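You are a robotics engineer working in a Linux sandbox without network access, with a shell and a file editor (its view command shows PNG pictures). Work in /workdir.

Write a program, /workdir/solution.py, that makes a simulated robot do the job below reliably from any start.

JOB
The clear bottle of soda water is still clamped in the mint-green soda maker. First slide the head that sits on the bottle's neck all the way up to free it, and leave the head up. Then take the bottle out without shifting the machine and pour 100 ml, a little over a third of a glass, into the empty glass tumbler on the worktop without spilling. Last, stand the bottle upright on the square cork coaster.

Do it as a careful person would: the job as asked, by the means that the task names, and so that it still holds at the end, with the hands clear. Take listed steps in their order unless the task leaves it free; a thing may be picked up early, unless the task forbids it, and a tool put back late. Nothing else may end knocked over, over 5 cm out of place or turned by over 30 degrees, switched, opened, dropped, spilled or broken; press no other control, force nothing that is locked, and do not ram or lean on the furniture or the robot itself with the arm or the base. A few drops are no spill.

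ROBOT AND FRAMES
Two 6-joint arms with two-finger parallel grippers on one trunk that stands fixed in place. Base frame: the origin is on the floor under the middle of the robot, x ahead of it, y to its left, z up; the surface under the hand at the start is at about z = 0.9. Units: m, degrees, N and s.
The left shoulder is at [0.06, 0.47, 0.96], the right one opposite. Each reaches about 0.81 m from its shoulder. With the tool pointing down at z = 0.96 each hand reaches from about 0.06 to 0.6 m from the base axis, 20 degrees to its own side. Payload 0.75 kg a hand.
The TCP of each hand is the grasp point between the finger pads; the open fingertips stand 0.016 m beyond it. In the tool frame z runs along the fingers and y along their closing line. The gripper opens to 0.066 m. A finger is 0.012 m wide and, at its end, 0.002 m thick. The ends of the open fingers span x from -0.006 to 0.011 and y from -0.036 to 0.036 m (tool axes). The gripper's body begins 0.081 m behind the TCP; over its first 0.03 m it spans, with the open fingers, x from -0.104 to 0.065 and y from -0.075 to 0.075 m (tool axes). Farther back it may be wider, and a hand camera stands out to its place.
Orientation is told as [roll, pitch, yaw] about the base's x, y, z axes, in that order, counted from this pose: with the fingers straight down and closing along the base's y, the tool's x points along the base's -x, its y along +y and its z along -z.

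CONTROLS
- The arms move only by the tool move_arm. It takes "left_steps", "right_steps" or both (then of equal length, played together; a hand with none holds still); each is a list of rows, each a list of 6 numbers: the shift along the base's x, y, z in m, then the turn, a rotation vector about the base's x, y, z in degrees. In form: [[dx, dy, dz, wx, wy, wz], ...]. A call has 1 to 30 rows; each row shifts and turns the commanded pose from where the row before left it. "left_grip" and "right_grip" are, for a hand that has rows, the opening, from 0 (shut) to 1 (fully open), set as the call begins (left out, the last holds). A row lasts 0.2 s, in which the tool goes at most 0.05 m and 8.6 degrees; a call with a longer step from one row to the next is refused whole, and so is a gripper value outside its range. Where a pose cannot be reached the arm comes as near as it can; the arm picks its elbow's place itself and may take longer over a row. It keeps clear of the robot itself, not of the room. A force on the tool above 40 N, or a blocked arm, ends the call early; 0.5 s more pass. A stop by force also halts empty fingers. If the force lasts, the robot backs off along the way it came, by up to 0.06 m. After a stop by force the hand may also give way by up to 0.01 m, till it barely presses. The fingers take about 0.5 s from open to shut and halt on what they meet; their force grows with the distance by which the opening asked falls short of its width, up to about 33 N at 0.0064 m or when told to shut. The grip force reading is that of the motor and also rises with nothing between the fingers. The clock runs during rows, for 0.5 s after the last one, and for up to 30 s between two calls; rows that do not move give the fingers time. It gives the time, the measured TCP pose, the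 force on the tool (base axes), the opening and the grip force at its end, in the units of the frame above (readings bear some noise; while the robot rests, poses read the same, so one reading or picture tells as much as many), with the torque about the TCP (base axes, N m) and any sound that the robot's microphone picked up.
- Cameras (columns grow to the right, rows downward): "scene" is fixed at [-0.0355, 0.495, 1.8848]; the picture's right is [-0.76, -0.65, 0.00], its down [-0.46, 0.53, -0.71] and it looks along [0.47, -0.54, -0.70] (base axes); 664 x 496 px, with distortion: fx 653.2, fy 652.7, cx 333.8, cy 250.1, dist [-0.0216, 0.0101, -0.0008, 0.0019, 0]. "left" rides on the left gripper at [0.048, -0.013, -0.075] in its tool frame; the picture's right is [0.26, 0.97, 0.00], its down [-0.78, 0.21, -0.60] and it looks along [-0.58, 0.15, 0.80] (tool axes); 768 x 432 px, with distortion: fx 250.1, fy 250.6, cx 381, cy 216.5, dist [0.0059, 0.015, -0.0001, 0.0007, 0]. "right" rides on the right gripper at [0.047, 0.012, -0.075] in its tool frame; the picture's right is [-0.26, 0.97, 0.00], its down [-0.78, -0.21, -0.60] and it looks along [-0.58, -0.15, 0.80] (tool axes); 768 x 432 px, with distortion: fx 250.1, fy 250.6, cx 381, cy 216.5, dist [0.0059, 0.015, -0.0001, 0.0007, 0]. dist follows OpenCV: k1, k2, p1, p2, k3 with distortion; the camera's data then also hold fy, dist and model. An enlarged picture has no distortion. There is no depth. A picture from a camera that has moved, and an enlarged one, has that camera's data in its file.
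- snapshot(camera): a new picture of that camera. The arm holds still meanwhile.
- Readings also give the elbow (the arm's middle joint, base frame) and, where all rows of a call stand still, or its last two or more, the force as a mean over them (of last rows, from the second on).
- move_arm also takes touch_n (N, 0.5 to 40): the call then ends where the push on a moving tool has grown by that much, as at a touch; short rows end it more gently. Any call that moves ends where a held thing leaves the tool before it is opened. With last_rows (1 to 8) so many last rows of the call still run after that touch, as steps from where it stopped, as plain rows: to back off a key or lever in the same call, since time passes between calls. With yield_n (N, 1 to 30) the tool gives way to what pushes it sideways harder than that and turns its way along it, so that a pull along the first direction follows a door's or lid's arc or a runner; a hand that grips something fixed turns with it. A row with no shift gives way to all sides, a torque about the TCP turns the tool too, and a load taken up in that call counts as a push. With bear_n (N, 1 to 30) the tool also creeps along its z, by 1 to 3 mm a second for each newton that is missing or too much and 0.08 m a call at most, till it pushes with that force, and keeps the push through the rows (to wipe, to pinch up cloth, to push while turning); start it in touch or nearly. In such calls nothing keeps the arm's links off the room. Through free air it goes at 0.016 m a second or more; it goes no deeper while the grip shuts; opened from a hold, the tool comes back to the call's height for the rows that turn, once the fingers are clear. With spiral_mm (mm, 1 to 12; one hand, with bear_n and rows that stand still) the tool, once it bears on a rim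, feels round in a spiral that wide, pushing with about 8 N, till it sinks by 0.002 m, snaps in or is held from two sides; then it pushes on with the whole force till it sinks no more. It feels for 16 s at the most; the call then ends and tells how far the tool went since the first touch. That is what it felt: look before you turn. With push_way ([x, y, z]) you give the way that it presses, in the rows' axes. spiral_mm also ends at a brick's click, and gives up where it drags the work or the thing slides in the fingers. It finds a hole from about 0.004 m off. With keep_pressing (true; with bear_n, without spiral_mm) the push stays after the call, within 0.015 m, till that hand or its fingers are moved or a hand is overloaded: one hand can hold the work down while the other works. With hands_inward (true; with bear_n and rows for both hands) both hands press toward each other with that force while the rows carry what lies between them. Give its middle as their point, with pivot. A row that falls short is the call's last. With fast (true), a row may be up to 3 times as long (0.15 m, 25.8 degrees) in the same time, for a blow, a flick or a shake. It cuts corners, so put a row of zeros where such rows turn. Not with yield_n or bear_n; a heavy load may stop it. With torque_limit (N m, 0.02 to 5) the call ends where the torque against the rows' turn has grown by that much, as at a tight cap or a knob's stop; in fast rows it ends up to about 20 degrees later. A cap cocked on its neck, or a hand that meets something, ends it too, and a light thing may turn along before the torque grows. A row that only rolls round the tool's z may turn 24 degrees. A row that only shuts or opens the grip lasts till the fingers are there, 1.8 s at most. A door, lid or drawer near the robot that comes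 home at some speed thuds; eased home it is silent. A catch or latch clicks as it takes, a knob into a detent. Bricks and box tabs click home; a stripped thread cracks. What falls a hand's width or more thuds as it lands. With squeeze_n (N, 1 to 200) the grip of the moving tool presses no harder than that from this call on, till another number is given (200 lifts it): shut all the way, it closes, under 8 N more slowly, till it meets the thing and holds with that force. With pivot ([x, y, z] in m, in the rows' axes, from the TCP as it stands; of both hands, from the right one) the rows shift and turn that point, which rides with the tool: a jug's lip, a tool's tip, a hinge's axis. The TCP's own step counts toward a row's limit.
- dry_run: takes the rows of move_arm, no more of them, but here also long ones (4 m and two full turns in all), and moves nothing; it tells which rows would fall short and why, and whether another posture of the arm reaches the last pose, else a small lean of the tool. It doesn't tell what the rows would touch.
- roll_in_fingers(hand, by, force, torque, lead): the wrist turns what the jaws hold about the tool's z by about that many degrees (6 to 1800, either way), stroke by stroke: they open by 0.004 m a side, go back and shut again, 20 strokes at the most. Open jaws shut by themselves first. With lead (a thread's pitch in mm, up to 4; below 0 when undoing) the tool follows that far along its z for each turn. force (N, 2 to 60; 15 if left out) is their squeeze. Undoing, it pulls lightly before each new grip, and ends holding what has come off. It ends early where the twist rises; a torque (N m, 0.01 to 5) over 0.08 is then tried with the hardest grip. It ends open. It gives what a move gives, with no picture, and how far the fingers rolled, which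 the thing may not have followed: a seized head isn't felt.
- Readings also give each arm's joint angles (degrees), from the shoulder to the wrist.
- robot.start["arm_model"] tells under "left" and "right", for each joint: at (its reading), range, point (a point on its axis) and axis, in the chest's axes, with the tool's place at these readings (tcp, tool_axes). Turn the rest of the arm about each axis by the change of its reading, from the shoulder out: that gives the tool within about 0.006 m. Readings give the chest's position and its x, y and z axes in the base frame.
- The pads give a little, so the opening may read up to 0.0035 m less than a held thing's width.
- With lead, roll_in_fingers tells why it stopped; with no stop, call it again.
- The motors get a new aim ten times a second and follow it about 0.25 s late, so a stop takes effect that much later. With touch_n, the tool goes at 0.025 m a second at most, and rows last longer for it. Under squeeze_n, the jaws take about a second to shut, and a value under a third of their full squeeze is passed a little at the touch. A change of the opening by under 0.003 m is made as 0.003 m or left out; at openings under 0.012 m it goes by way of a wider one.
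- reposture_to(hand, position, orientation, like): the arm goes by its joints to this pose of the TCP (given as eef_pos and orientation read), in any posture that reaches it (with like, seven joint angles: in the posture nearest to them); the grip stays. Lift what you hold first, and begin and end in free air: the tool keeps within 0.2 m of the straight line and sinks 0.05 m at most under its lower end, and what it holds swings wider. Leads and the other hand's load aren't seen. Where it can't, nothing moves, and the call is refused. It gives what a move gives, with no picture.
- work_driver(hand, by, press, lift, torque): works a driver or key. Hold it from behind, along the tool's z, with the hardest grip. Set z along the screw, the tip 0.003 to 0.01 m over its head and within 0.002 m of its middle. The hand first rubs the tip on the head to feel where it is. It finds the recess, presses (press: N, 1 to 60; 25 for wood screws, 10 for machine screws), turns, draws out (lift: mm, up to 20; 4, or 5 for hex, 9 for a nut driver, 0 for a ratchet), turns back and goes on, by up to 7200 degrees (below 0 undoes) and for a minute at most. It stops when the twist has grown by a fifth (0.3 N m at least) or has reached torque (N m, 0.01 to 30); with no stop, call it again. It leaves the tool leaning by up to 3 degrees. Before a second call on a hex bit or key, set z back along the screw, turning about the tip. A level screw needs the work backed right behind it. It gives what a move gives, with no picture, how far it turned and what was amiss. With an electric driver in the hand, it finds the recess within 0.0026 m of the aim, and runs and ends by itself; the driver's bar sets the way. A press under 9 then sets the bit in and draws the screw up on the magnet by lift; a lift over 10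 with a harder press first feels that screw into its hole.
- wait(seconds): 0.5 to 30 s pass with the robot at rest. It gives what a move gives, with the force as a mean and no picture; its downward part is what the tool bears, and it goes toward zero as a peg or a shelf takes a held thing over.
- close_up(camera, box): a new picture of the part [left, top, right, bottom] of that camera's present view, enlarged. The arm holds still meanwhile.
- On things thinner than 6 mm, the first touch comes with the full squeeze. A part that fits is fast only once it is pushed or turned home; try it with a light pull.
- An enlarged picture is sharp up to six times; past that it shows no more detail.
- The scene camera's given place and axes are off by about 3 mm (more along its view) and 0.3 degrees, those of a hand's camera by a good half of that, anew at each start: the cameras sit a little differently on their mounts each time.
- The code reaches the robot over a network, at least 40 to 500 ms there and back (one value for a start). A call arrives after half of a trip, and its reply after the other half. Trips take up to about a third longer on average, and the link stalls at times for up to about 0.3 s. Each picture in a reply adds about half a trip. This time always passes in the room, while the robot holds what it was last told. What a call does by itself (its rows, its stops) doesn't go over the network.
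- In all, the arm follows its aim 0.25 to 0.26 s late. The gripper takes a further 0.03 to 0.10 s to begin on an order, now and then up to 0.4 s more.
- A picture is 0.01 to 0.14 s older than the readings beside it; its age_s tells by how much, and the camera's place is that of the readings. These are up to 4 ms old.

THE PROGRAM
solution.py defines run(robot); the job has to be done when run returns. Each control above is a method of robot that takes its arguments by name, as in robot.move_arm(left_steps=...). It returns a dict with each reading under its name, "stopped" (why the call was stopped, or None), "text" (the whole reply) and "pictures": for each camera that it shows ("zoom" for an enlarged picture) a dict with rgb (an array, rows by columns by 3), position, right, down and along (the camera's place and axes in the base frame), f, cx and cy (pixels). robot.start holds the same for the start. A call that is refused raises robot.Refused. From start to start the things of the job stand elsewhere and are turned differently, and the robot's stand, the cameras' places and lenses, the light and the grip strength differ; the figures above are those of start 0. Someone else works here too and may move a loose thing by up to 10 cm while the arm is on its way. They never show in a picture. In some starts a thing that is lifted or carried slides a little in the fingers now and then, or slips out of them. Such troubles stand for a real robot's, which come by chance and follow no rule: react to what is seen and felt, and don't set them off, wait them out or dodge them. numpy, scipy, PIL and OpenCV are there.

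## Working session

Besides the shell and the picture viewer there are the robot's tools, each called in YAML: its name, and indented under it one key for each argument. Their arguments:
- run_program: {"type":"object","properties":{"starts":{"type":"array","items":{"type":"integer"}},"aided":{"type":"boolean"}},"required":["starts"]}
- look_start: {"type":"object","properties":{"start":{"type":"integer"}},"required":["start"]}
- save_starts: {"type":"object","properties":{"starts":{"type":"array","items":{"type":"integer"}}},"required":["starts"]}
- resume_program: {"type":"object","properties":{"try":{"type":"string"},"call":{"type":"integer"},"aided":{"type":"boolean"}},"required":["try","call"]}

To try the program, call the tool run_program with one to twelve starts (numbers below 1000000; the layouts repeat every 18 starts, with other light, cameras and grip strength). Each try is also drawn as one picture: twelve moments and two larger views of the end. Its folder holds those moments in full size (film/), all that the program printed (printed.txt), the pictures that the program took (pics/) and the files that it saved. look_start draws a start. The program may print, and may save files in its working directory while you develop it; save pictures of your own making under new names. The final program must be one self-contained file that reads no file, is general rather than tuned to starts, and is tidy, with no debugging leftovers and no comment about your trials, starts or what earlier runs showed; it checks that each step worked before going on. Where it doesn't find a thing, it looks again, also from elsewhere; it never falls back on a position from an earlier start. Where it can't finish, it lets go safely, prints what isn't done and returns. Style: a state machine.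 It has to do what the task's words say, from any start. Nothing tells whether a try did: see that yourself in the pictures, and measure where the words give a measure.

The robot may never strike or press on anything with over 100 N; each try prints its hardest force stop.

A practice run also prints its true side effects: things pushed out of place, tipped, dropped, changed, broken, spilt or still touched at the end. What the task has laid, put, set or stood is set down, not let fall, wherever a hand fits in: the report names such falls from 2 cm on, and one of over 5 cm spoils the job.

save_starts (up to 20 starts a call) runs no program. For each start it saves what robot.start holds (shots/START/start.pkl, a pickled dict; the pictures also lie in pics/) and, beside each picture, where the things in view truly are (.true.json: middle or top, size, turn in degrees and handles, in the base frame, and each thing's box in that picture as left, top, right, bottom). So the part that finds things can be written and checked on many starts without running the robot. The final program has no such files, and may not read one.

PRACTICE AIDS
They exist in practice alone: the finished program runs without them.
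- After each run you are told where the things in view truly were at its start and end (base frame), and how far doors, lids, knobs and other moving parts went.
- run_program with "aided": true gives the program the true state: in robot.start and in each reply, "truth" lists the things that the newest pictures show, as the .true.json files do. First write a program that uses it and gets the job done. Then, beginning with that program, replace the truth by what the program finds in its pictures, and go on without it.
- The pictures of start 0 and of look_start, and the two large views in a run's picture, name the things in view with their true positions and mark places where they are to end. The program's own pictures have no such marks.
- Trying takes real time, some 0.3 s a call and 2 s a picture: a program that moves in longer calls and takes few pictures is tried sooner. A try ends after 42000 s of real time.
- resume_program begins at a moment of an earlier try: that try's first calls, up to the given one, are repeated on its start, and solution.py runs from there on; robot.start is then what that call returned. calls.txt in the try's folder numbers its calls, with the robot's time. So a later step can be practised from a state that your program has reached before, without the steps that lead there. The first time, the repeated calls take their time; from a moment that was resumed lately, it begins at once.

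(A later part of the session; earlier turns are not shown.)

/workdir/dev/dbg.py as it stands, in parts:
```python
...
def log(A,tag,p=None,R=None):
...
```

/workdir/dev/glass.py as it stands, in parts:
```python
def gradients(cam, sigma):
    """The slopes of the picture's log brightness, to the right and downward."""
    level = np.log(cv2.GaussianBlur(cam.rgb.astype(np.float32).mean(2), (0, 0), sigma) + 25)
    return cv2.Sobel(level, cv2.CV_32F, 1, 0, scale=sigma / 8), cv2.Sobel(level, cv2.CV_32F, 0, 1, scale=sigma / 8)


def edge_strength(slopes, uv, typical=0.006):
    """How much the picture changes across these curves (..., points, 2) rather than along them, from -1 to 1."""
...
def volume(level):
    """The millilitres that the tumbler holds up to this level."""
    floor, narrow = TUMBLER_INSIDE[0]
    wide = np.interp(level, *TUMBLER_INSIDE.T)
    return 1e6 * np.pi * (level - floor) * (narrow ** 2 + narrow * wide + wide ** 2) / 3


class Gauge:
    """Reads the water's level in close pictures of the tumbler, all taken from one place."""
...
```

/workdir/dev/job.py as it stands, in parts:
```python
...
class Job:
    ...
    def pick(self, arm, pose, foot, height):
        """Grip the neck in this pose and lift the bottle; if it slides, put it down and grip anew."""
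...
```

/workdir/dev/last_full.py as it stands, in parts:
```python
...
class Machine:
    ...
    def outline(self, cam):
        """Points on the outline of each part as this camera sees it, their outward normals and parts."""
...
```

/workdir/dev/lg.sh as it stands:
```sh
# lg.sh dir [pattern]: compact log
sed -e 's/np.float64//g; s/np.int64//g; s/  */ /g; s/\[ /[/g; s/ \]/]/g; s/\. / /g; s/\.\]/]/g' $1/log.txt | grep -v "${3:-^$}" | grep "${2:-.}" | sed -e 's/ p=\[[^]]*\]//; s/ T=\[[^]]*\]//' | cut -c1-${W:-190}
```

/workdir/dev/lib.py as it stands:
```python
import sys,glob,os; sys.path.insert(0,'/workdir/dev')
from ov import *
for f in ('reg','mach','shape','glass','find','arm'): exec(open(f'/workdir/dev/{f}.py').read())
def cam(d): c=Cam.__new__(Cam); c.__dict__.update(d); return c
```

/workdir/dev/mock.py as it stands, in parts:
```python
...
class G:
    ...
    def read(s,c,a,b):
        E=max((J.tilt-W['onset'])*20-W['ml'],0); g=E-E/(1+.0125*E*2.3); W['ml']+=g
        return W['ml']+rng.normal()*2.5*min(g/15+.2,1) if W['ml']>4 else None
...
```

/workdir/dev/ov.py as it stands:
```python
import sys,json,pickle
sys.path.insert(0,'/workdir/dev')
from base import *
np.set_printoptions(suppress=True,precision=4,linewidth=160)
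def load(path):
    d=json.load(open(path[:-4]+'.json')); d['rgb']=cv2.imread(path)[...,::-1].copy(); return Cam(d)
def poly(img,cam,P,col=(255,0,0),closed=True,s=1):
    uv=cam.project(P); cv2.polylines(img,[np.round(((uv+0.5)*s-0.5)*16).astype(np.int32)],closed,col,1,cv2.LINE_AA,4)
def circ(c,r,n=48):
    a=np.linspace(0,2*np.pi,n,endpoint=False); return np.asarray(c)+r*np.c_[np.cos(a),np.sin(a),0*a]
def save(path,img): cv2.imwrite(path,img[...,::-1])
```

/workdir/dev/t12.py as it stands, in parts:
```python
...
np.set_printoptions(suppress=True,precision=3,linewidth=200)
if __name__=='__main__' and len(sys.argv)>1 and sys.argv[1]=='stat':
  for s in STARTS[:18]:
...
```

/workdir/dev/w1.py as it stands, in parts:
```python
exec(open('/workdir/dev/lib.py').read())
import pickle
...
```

View /workdir/w1.png

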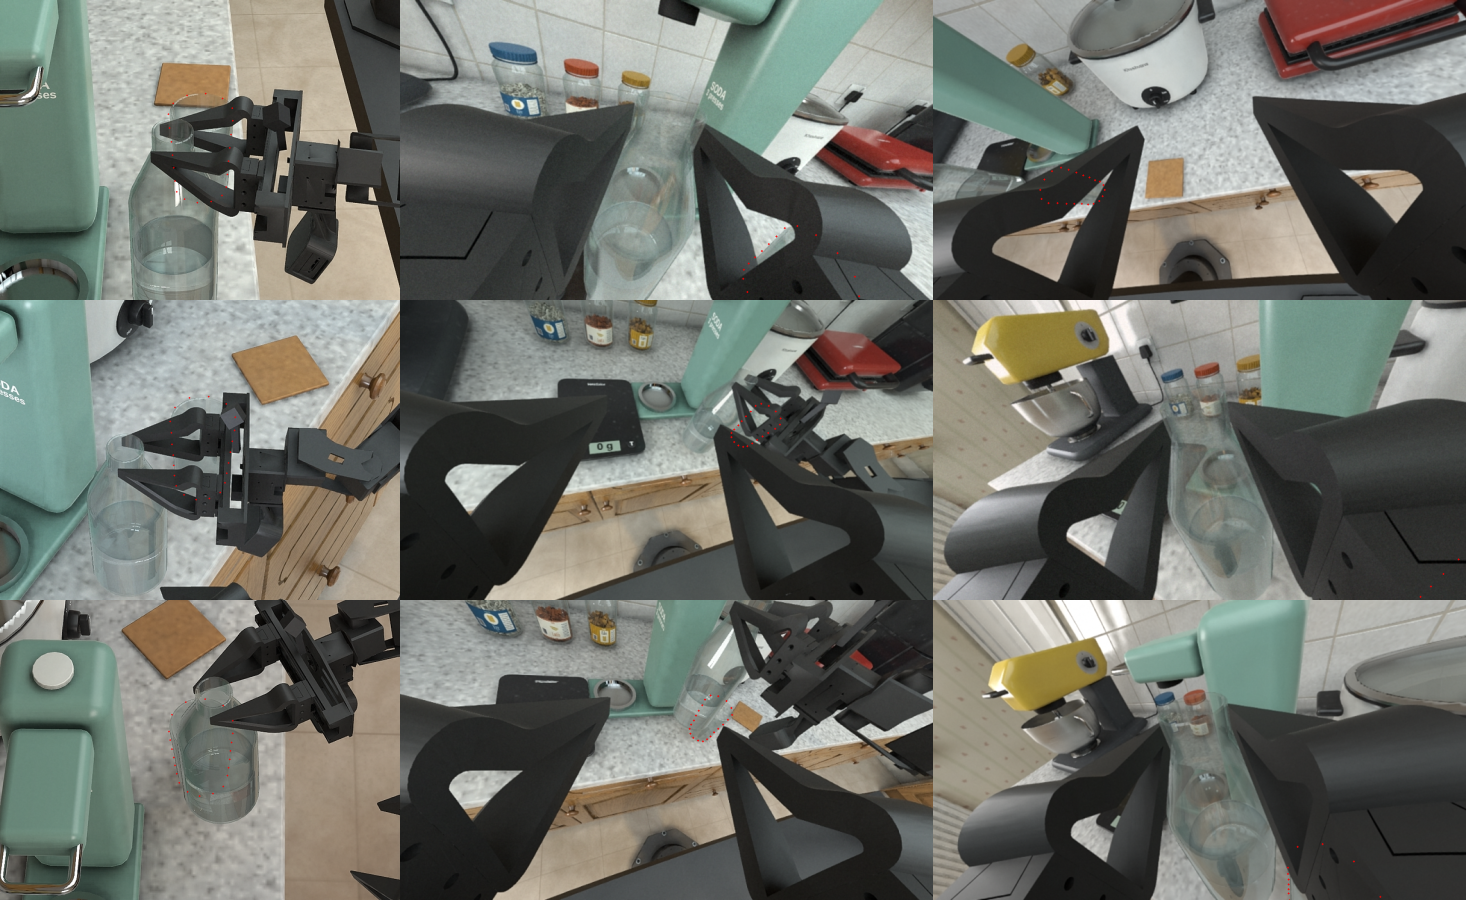

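```bash
cd /workdir; for s in 4 7 13 16 8; do echo "--- $s"; W=200 sh dev/lg.sh runs/026_start$s "^shut\|^lift\|^beside\|^tilted\|^upright\|^hover\|^touch\|^open\|^out\b\|slide\|^travel right\|^at neck" | sed -e 's/head=[^B]*//; s/ t=[0-9.]*//; s/q=[^]]*] //; s/F=[^]]*] //' | tail -n 14; done; grep -n "def balanced" -A8 dev/*.py | head -12; grep -n "def box_around" -A10 dev/mach.py dev/reg.py
```

```text
--- 4
travel right 0 0 0.02
at neck: err=[-0.2 -0.3 -0.3] rot=[-0.1 0 0.1] gap=0.0658 B=[0.365, 0.021, 0.994] tilt=0
shut: err=[1.1 -1.5 1] rot=[0.2 0.2 -0.3] gap=0.0364 B=[0.365, 0.021, 0.995] tilt=0
lift: gap=0.0364 B=[0.366, 0.021, 1.015] tilt=0
travel right 0 0.06 0.02
beside: err=[-0.1 0.5 0] rot=[0.1 -0.2 0.1] gap=0.0364 B=[0.464, -0.193, 1.013] tilt=1
tilted: err=[0.7 -1.4 -1.4] rot=[1 0.6 -0.1] gap=0.035 B=[0.465, -0.181, 1.012] tilt=66
upright: gap=0.0346 B=[0.465, -0.186, 1.012] tilt=4
slide [16.3 4.6 7.1] 0.33 [18.5 -1.9 4.7] 0.0364 0.0346 0.0022253612533299078
travel right 0 0 0.02
hover: gap=0.0346 B=[0.442, -0.211, 1.016] tilt=4
touch: err=[0.2 -1.2 4] rot=[-0 -0.8 -0.3] gap=0.0346 B=[0.442, -0.213, 1.002] tilt=4
open: err=[-0.9 -1.4 -1.8] rot=[-0.6 -0.6 -0.2] gap=0.0655 B=[0.442, -0.206, 0.999] tilt=0
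travel right 0 0 0.02
--- 7
shut: err=[-0.8 0.9 -0.8] rot=[0.1 -0.1 0.2] gap=0.0368 B=[0.418, 0.023, 0.995] tilt=0
lift: gap=0.0367 B=[0.417, 0.024, 1.012] tilt=0
travel right 0.305 0 -0.003
beside: err=[-0.1 0.3 -1.7] rot=[0 0.3 -0.1] gap=0.0367 B=[0.419, -0.084, 1.013] tilt=1
travel right 0 0.03 0.02
beside: err=[-0.6 1.4 -0.9] rot=[0.3 0.2 -0.1] gap=0.0365 B=[0.518, -0.148, 1.014] tilt=1
tilted: err=[-0.6 0.5 -0.2] rot=[1.3 0.4 -0] gap=0.0356 B=[0.519, -0.142, 1.014] tilt=66
upright: gap=0.0352 B=[0.521, -0.147, 1.015] tilt=3
slide [16.6 2.1 14.7] 0.4 [20.2 1.2 5.4] 0.0368 0.0352 0.0036678165872670865
travel right 0 0 0.02
hover: gap=0.0351 B=[0.478, -0.194, 1.019] tilt=3
touch: err=[0.2 -0.4 0.3] rot=[0 -0.2 0.2] gap=0.0351 B=[0.477, -0.195, 1.001] tilt=3
open: err=[-0.3 -1.6 -0.6] rot=[0.1 -0.2 -0.2] gap=0.066 B=[0.475, -0.19, 0.999] tilt=0
travel right 0 0 0.02
--- 13
open: err=[0.6 0.7 -2.7] rot=[0.1 0 0.4] gap=0.0658 B=[0.367, 0.025, 0.994] tilt=0
travel right 0 0 0.02
at neck: err=[-0.4 -0.6 -0.9] rot=[-0 0.1 -0.2] gap=0.0659 B=[0.367, 0.025, 0.994] tilt=0
shut: err=[-1.4 0.3 0.3] rot=[-0 0 0.3] gap=0.0347 B=[0.367, 0.025, 0.995] tilt=0
lift: gap=0.0347 B=[0.367, 0.026, 1.016] tilt=0
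travel right 0.305 0 0.02
beside: err=[-0.2 -0.8 2] rot=[0.1 -0.3 -0.3] gap=0.0347 B=[0.421, -0.22, 1.017] tilt=0
tilted: err=[-0.1 0 -0.2] rot=[1.3 0.3 0.2] gap=0.0347 B=[0.42, -0.211, 1.019] tilt=71
upright: gap=0.0346 B=[0.42, -0.219, 1.019] tilt=1
travel right 0 0 0.02
hover: gap=0.0346 B=[0.429, -0.364, 1.018] tilt=0
touch: err=[-1 -1 0] rot=[0.2 0 -0.1] gap=0.0346 B=[0.427, -0.362, 1.0] tilt=0
open: err=[-1 -0.4 -0.8] rot=[-0.4 -0.2 -0.1] gap=0.0656 B=[0.427, -0.362, 0.999] tilt=0
travel right 0 0 0.02
--- 16
open: err=[2.3 -0.1 0.6] rot=[-0.3 -0.4 -0.1] gap=0.0658 B=[0.418, 0.125, 0.994] tilt=0
travel right 0 0 0.02
at neck: err=[0.2 0.7 -0.1] rot=[0.2 -0.2 0.2] gap=0.0661 B=[0.418, 0.125, 0.994] tilt=0
shut: err=[0.3 1 -0.3] rot=[0.1 -0.3 0.2] gap=0.0345 B=[0.419, 0.125, 0.995] tilt=0
lift: gap=0.0345 B=[0.42, 0.125, 1.025] tilt=1
travel right 0.305 0 0.02
beside: err=[1.7 -0.1 -2.8] rot=[-0.2 0.6 -0.4] gap=0.0345 B=[0.444, -0.099, 1.013] tilt=1
tilted: err=[-1 0.2 -1.3] rot=[0.9 0.6 0.1] gap=0.0345 B=[0.443, -0.095, 1.019] tilt=71
upright: gap=0.0345 B=[0.443, -0.1, 1.014] tilt=0
travel right 0 0 0.02
hover: gap=0.0345 B=[0.514, -0.288, 1.018] tilt=1
touch: err=[0.2 -0.3 -0.4] rot=[-0.5 -0.6 -0.5] gap=0.0345 B=[0.515, -0.286, 1.0] tilt=1
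open: err=[0.2 -0.2 -3.7] rot=[-0.3 0.1 -0.4] gap=0.0661 B=[0.516, -0.286, 0.999] tilt=0
travel right 0 0 0.02
--- 8
open: err=[-0.1 0.8 -0.5] rot=[-0 -0.1 0.1] gap=0.066 B=[0.415, 0.101, 0.994] tilt=0
travel right 0 0 0.02
at neck: err=[-0.2 0.3 0.7] rot=[0 0.1 0.1] gap=0.066 B=[0.415, 0.101, 0.994] tilt=0
shut: err=[0.4 1.7 0.8] rot=[-0.2 0 0.1] gap=0.0343 B=[0.415, 0.101, 0.995] tilt=0
lift: gap=0.0343 B=[0.417, 0.101, 1.016] tilt=1
travel right 0.305 0 0.02
beside: err=[-0.1 -0.9 -2.1] rot=[0.1 0.2 -0.1] gap=0.034 B=[0.424, -0.161, 1.014] tilt=0
tilted: err=[-0.4 1 -1.6] rot=[0.2 0.3 0.3] gap=0.034 B=[0.422, -0.152, 1.021] tilt=72
upright: gap=0.0337 B=[0.424, -0.157, 1.018] tilt=2
travel right 0 0 0.02
hover: gap=0.0337 B=[0.425, -0.243, 1.02] tilt=1
touch: err=[0.4 -1.7 0.1] rot=[0 -0.2 -0.4] gap=0.0337 B=[0.426, -0.246, 1.002] tilt=1
open: err=[0.6 -0.6 -0.7] rot=[0 -0.4 -0.2] gap=0.0657 B=[0.428, -0.244, 0.999] tilt=0
travel right 0 0 0.02
dev/last_full.py:224:def balanced(cam):
dev/last_full.py-225-    """The picture as floats, scaled so that its pale surfaces are grey."""
dev/last_full.py-226-    rgb = cv2.GaussianBlur(cam.rgb, (0, 0), 0.7).astype(np.float32) + 1
dev/last_full.py-227-    level = rgb.mean(2)
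dev/last_full.py-228-    pale = (level > 80) & (level < 245) & (np.ptp(rgb, axis=2) < 0.16 * level)
dev/last_full.py-229-    if pale.sum() < 500:
dev/last_full.py-230-        return rgb
dev/last_full.py-231-    return rgb / np.median(rgb[pale] / level[pale][:, None], axis=0).astype(np.float32)
dev/last_full.py-232-
--
dev/mach.py:8:def balanced(cam):
dev/mach.py-9-    """The picture as floats, scaled so that its pale surfaces are grey."""
dev/reg.py:12:def box_around(cam, point, half):
dev/reg.py-13-    """The part of the picture that reaches so far above and below this point."""
dev/reg.py-14-    rows, columns = cam.rgb.shape[:2]
dev/reg.py-15-    size = np.array([columns / rows, 1]) * min(half * cam.K[0, 0] / ((point - cam.pos) @ cam.R[2]), rows / 2 - 1)
dev/reg.py-16-    middle = np.clip(cam.project(point), size, [columns - 1, rows - 1] - size)
dev/reg.py-17-    return np.r_[middle - size, middle + size].astype(int).tolist()
dev/reg.py-18-
dev/reg.py-19-
dev/reg.py-20-def sample(cam, image, P):
dev/reg.py-21-    uv = cam.project(P).astype(np.float32)
dev/reg.py-22-    return cv2.remap(image, uv[..., 0], uv[..., 1], cv2.INTER_LINEAR)
```

```bash
cd /workdir; cat > dev/w2.py <<'E'
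exec(open('/workdir/dev/lib.py').read())
import pickle,re
def note(*a): pass
def pourpics(d):
    g=sorted(glob.glob(d+'/gauge_*.pkl'))[-1]; n,v,T=pickle.load(open(g,'rb'))
    G=Gauge.__new__(Gauge); G.__dict__.update(v)
    cs=[]
    for f in sorted(glob.glob(d+'/pics/*zoom*.png')):
        c=load(f)
        if np.linalg.norm(c.pos-T)<0.45 and np.linalg.norm(c.pos-T)>0.25: cs.append(c)
    return G,cs
if __name__=='__main__':
  rows=[]
  for d in sys.argv[1:]:
    G,cs=pourpics(d)
    ml=float(re.findall(r'at rest ([0-9.]+)',open(d+'/log.txt').read())[-1]); i=np.abs(volume(G.LEVELS)-ml).argmin()
    im=cs[-1].rgb.copy()
    for p in G.surfaces[i].reshape(-1,2)[::6]: cv2.circle(im,tuple(int(round(v)) for v in p),1,(255,0,0),-1)
    x0=int(G.outline[...,0].mean()); im=im[:,max(x0-150,0):x0+150]
    cv2.putText(im,f'{d[-2:]} {ml}',(4,16),0,0.5,(255,0,0)); rows.append(cv2.resize(im,(300,432)))
  while len(rows)%4: rows.append(rows[0]*0)
  cv2.imwrite('/workdir/w2.png',np.vstack([np.hstack(rows[i:i+4]) for i in range(0,len(rows),4)])[...,::-1])
E
ls runs/026_start4/pics | tail -22 | tr '\n' ' '; python dev/w2.py runs/026_start{4,6,7,8,10,13,16}
```

```text
132_zoom.json 132_zoom.png 134_zoom.json 134_zoom.png 137_zoom.json 137_zoom.png 139_zoom.json 139_zoom.png 144_zoom.json 144_zoom.png 145_zoom.json 145_zoom.png 147_zoom.json 147_zoom.png 154_zoom.json 154_zoom.png 155_right.json 155_right.png 156_zoom.json 156_zoom.png 157_right.json 157_right.png 
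```

View /workdir/w2.png

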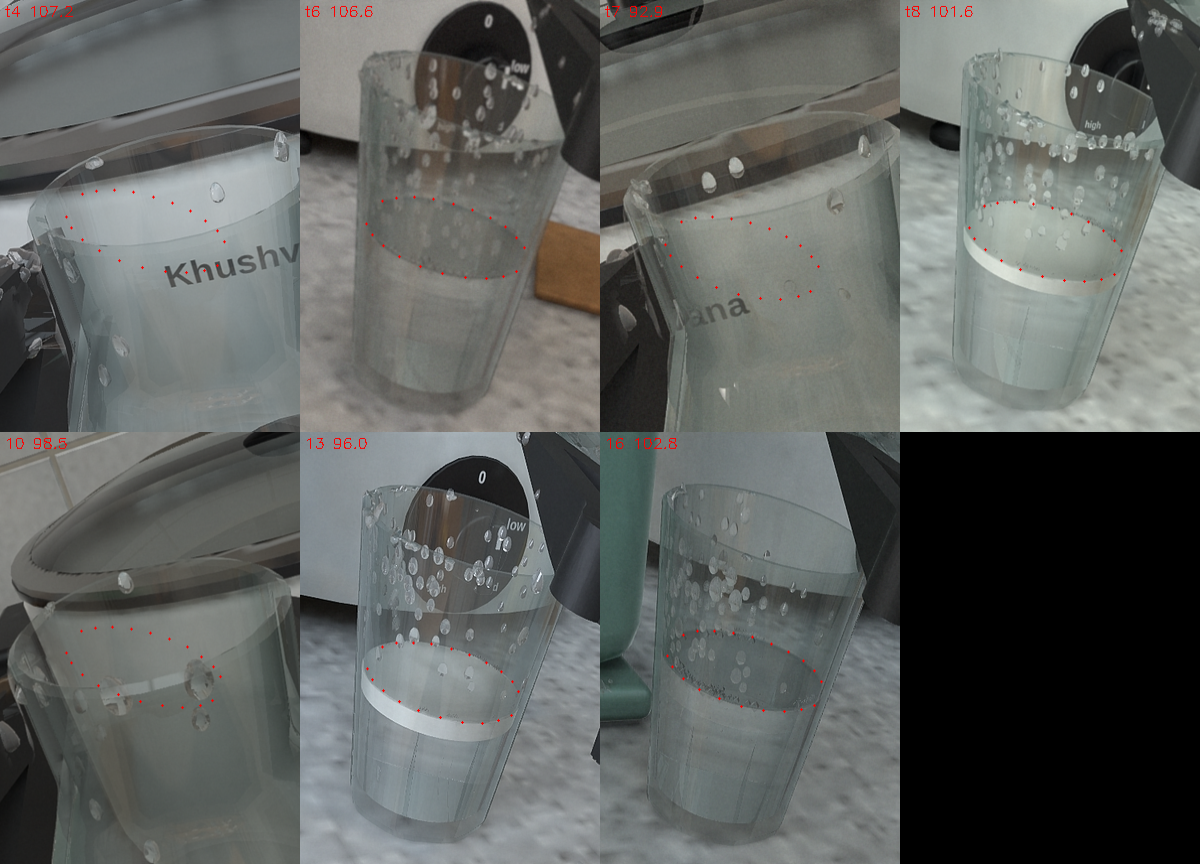

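```bash
cd /workdir; python - <<'E'
s=open('dev/w2.py').read()
s=s.replace("    return G,cs","    ref=max(cs,key=lambda c:sum(np.linalg.norm(c.pos-k.pos)<0.003 for k in cs))\n    return G,[c for c in cs if np.linalg.norm(c.pos-ref.pos)<0.003]")
open('dev/w2.py','w').write(s)
E
cat > dev/w3.py <<'E'
src=open('/workdir/dev/w2.py').read().split("if __name__")[0]; exec(src)
rows=[]
for d in sys.argv[2:]:
    G,cs=pourpics(d); row=[]
    for c in cs[-int(sys.argv[1]):]:
        im=c.rgb; x0=int(G.outline[...,0].mean()); row.append(cv2.resize(im[20:420,max(x0-125,0):x0+125],(250,400)))
    rows.append(np.hstack(row))
cv2.imwrite('/workdir/w3.png',np.vstack(rows)[...,::-1])
E
python dev/w3.py 7 runs/026_start{4,6,10}
```

```text
(no output)
```

View /workdir/w3.png

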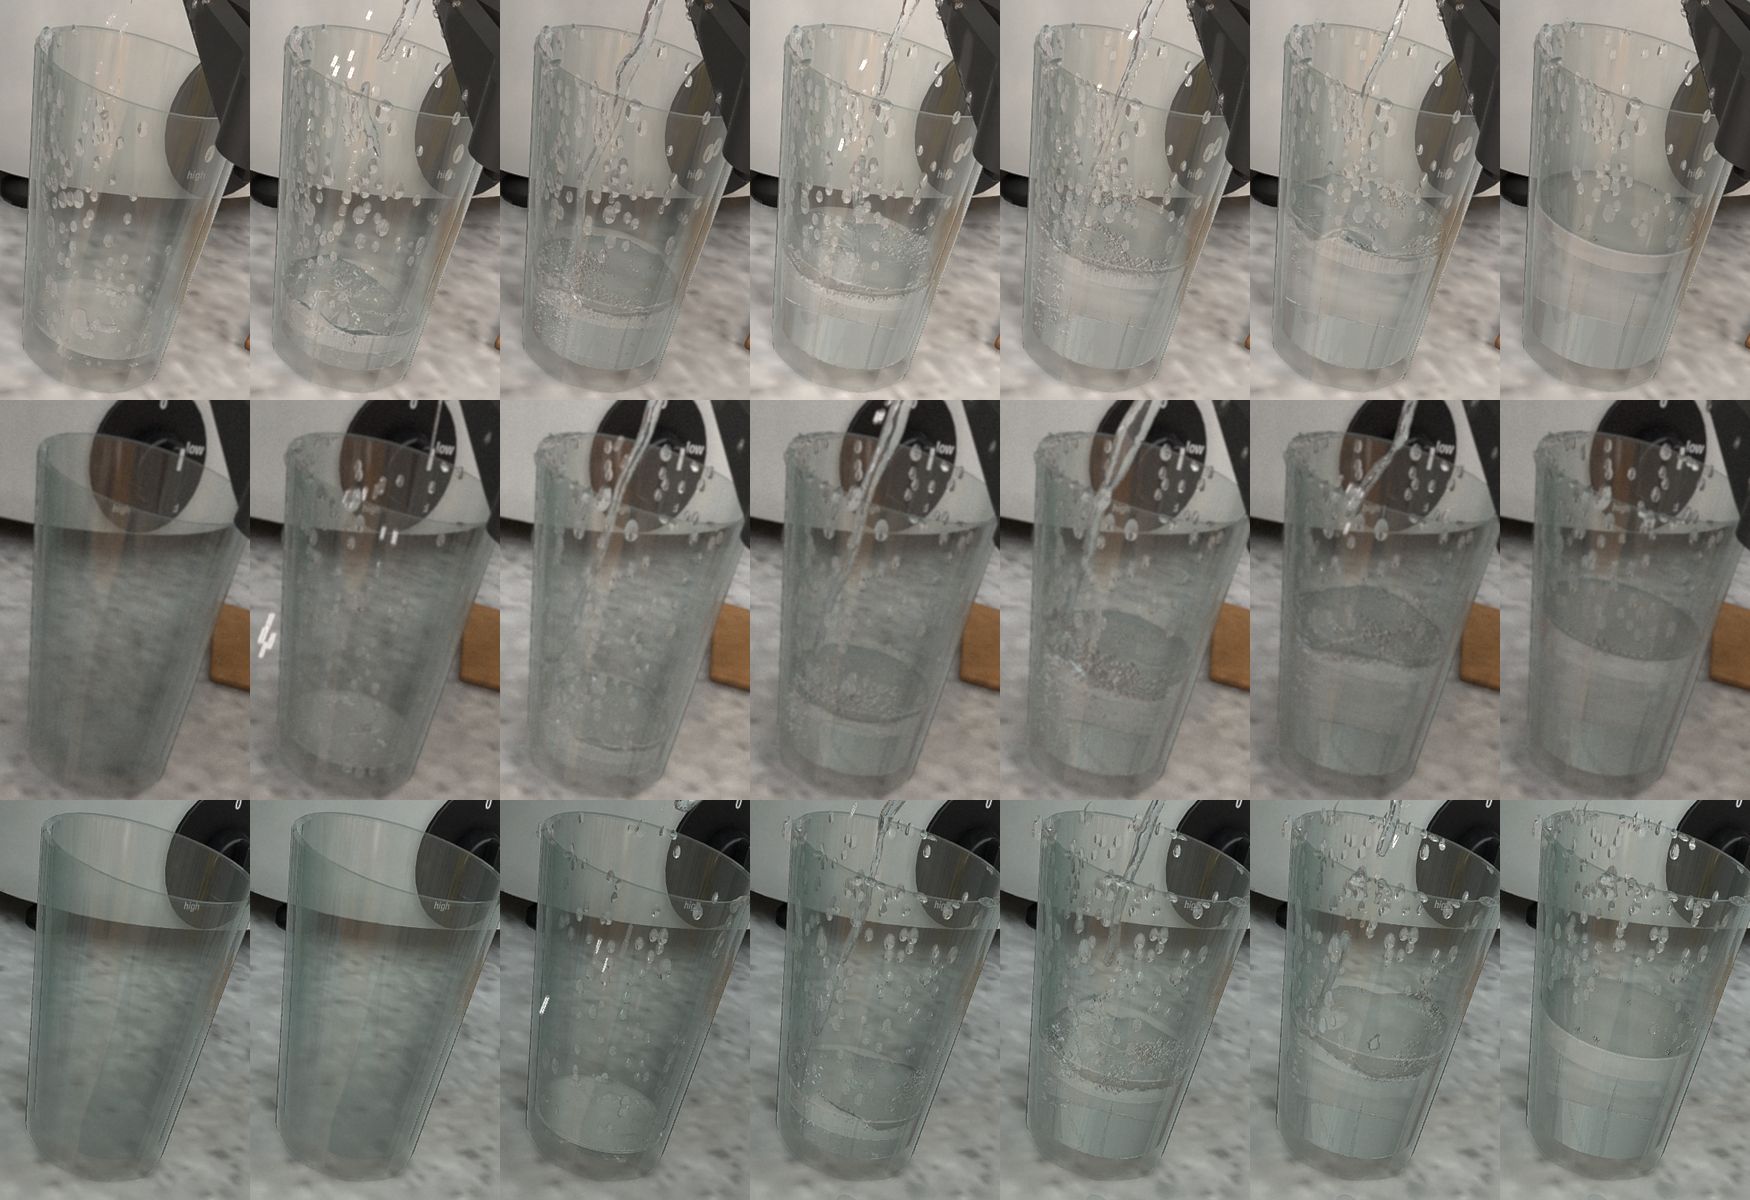

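```bash
cd /workdir; cat > dev/w4.py <<'E'
src=open('/workdir/dev/w2.py').read().split("if __name__")[0]; exec(src)
for d in sys.argv[1:]:
    G,cs=pourpics(d); am=volume(G.LEVELS); print(d)
    i0=[i for i,c in enumerate(cs) if c.rgb.shape==cs[-1].rgb.shape and abs(c.K[0,0]/cs[-1].K[0,0]-1)<0.02][0]; cs=cs[i0:]
    for sig,mf in ((1.5,9),(2.5,9),(2.5,17)):
        before=np.maximum(edge_strength(gradients(cs[0],sig),G.surfaces,0.008).mean(2),0); s=''
        for c in cs[-8:]:
            new=edge_strength(gradients(c,sig),G.surfaces,0.008).mean(2)-0.7*before
            t=(new+maximum_filter1d(new,mf,axis=0)).sum(1)/2+0.3*new[:,0]; t[am>125]=0
            k=t.argmax(); t2=t.copy(); t2[np.abs(am-am[k])<12]=0
            s+=' %5.1f %.2f/%.2f |'%(am[k],t[k],t2.max())
        print(sig,'%2d'%mf,s)
E
python dev/w4.py runs/026_start{4,6,10,16}
```

```text
runs/026_start4
1.5  9   46.7 0.08/0.03 |   7.8 0.75/0.00 |  30.5 0.45/0.29 |  50.2 0.45/0.21 |  73.5 0.61/0.47 |   0.0 0.26/0.20 | 102.2 0.31/0.27 | 107.2 0.72/0.13 |
2.5  9   67.6 0.03/0.03 |   7.8 0.59/0.03 |  31.0 0.46/0.37 |  50.2 0.43/0.29 |  73.5 0.54/0.44 |  87.4 0.19/0.16 | 101.6 0.32/0.14 | 107.9 0.78/0.11 |
2.5 17   67.6 0.03/0.03 |   7.8 0.59/0.03 |  31.0 0.46/0.37 |  50.2 0.43/0.32 |  73.5 0.56/0.44 |  87.4 0.25/0.21 | 101.6 0.32/0.17 | 107.9 0.78/0.11 |
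runs/026_start6
1.5  9  114.8 0.09/0.08 | 121.9 0.10/0.02 |   4.7 0.89/0.00 |  20.1 0.34/0.16 |  47.9 0.97/0.06 |  82.5 0.33/0.14 |  99.1 0.89/0.31 | 106.6 1.42/0.25 |
2.5  9  125.1 0.00/0.00 | 125.1 0.00/0.00 |   4.7 0.74/0.00 |   7.8 0.17/0.15 |  48.4 1.00/0.18 |  81.9 0.52/0.20 | 100.3 1.07/0.36 | 106.6 1.44/0.41 |
2.5 17  125.1 0.00/0.00 | 125.1 0.00/0.00 |   4.7 0.74/0.00 |   7.8 0.22/0.15 |  48.4 1.00/0.27 |  81.9 0.52/0.23 | 100.3 1.07/0.36 | 106.6 1.44/0.41 |
runs/026_start10
1.5  9  120.0 0.27/0.07 | 119.3 0.18/0.11 | 120.0 0.21/0.14 |   7.8 1.34/0.00 |  20.1 0.60/0.60 |   3.1 0.65/0.64 |  93.5 0.80/0.54 |  98.5 1.11/0.39 |
2.5  9  120.0 0.21/0.00 | 120.6 0.12/0.00 | 120.6 0.14/0.02 |   7.8 1.28/0.00 |  20.1 0.55/0.37 |  68.8 0.66/0.56 |  92.9 0.76/0.39 |  98.5 1.08/0.40 |
2.5 17  120.0 0.21/0.00 | 120.6 0.12/0.00 | 120.6 0.14/0.05 |   7.8 1.28/0.00 |  20.1 0.55/0.40 |  68.8 0.66/0.56 |  92.9 0.79/0.39 |  98.5 1.08/0.40 |
runs/026_start16
1.5  9  112.9 0.10/0.03 |  33.3 0.07/0.06 |   5.2 0.80/0.06 |  21.2 1.12/0.23 |  42.8 1.07/0.25 |  68.2 0.50/0.02 |  96.6 0.62/0.06 | 102.8 1.36/0.00 |
2.5  9  113.6 0.16/0.01 | 113.6 0.21/0.02 |   5.2 0.79/0.08 |  20.7 0.88/0.35 |  43.3 1.07/0.12 |  72.3 0.61/0.11 |  94.8 0.89/0.13 | 103.5 1.43/0.14 |
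2.5 17  113.6 0.16/0.01 | 113.6 0.21/0.04 |   5.2 0.79/0.09 |  20.7 0.88/0.43 |  43.3 1.07/0.12 |  72.3 0.64/0.14 |  94.8 0.89/0.13 | 103.5 1.43/0.14 |
```

```bash
cd /workdir; cat > dev/w5.py <<'E'
src=open('/workdir/dev/w2.py').read().split("if __name__")[0]; exec(src)
for d in sys.argv[1:]:
    G,cs=pourpics(d)
    i0=[i for i,c in enumerate(cs) if c.rgb.shape==cs[-1].rgb.shape and abs(c.K[0,0]/cs[-1].K[0,0]-1)<0.02][0]; cs=cs[i0:]
    uv=G.surfaces[G.LEVELS<0.06]
    S=[np.array([pick(g,uv) for g in gradients(c,1.5)]) for c in cs]
    print(d[-2:],' '.join('%.1f'%(1000*np.abs(b-a).mean()) for a,b in zip(S,S[1:])))
    print('  ',' '.join('%.2f'%(1-(a*b).sum()/np.sqrt((a*a).sum()*(b*b).sum())) for a,b in zip(S,S[1:])))
E
python dev/w5.py runs/026_start{4,6,7,8,10,13,16}
```

```text
t4 3.5 2.3 1.9 1.6 1.5 1.6 1.6 8.3 13.7 11.7 11.6 11.2 9.1 6.3
   0.09 0.03 0.02 0.01 0.01 0.01 0.01 0.43 0.64 0.38 0.41 0.50 0.54 0.35
t6 3.2 3.1 3.1 2.9 3.0 6.1 8.5 9.0 10.6 10.2 7.6
   0.10 0.10 0.09 0.09 0.09 0.39 0.58 0.58 0.69 0.73 0.60
t7 3.4 2.6 2.4 2.4 2.5 2.4 2.5 12.0 16.5 15.8 15.8 7.7
   0.09 0.04 0.03 0.03 0.03 0.03 0.03 0.63 0.75 0.69 0.77 0.20
t8 2.8 2.0 1.7 1.6 1.6 8.0 10.6 11.7 11.3 10.0 9.7 4.6
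   0.11 0.05 0.04 0.03 0.03 0.62 0.69 0.84 0.76 0.70 0.72 0.16
10 2.7 2.4 2.3 2.2 2.1 2.1 8.2 12.0 11.3 10.6 8.4
   0.08 0.06 0.06 0.05 0.05 0.05 0.67 0.87 0.69 0.68 0.54
13 3.4 2.3 2.0 1.9 1.8 6.6 13.2 15.4 14.3 13.0 7.3
   0.14 0.06 0.05 0.04 0.04 0.49 0.71 0.75 0.80 0.74 0.36
16 4.4 3.4 3.0 2.7 2.6 7.2 10.2 11.4 12.0 12.2 10.2
   0.25 0.13 0.10 0.09 0.08 0.47 0.62 0.69 0.63 0.68 0.70
```

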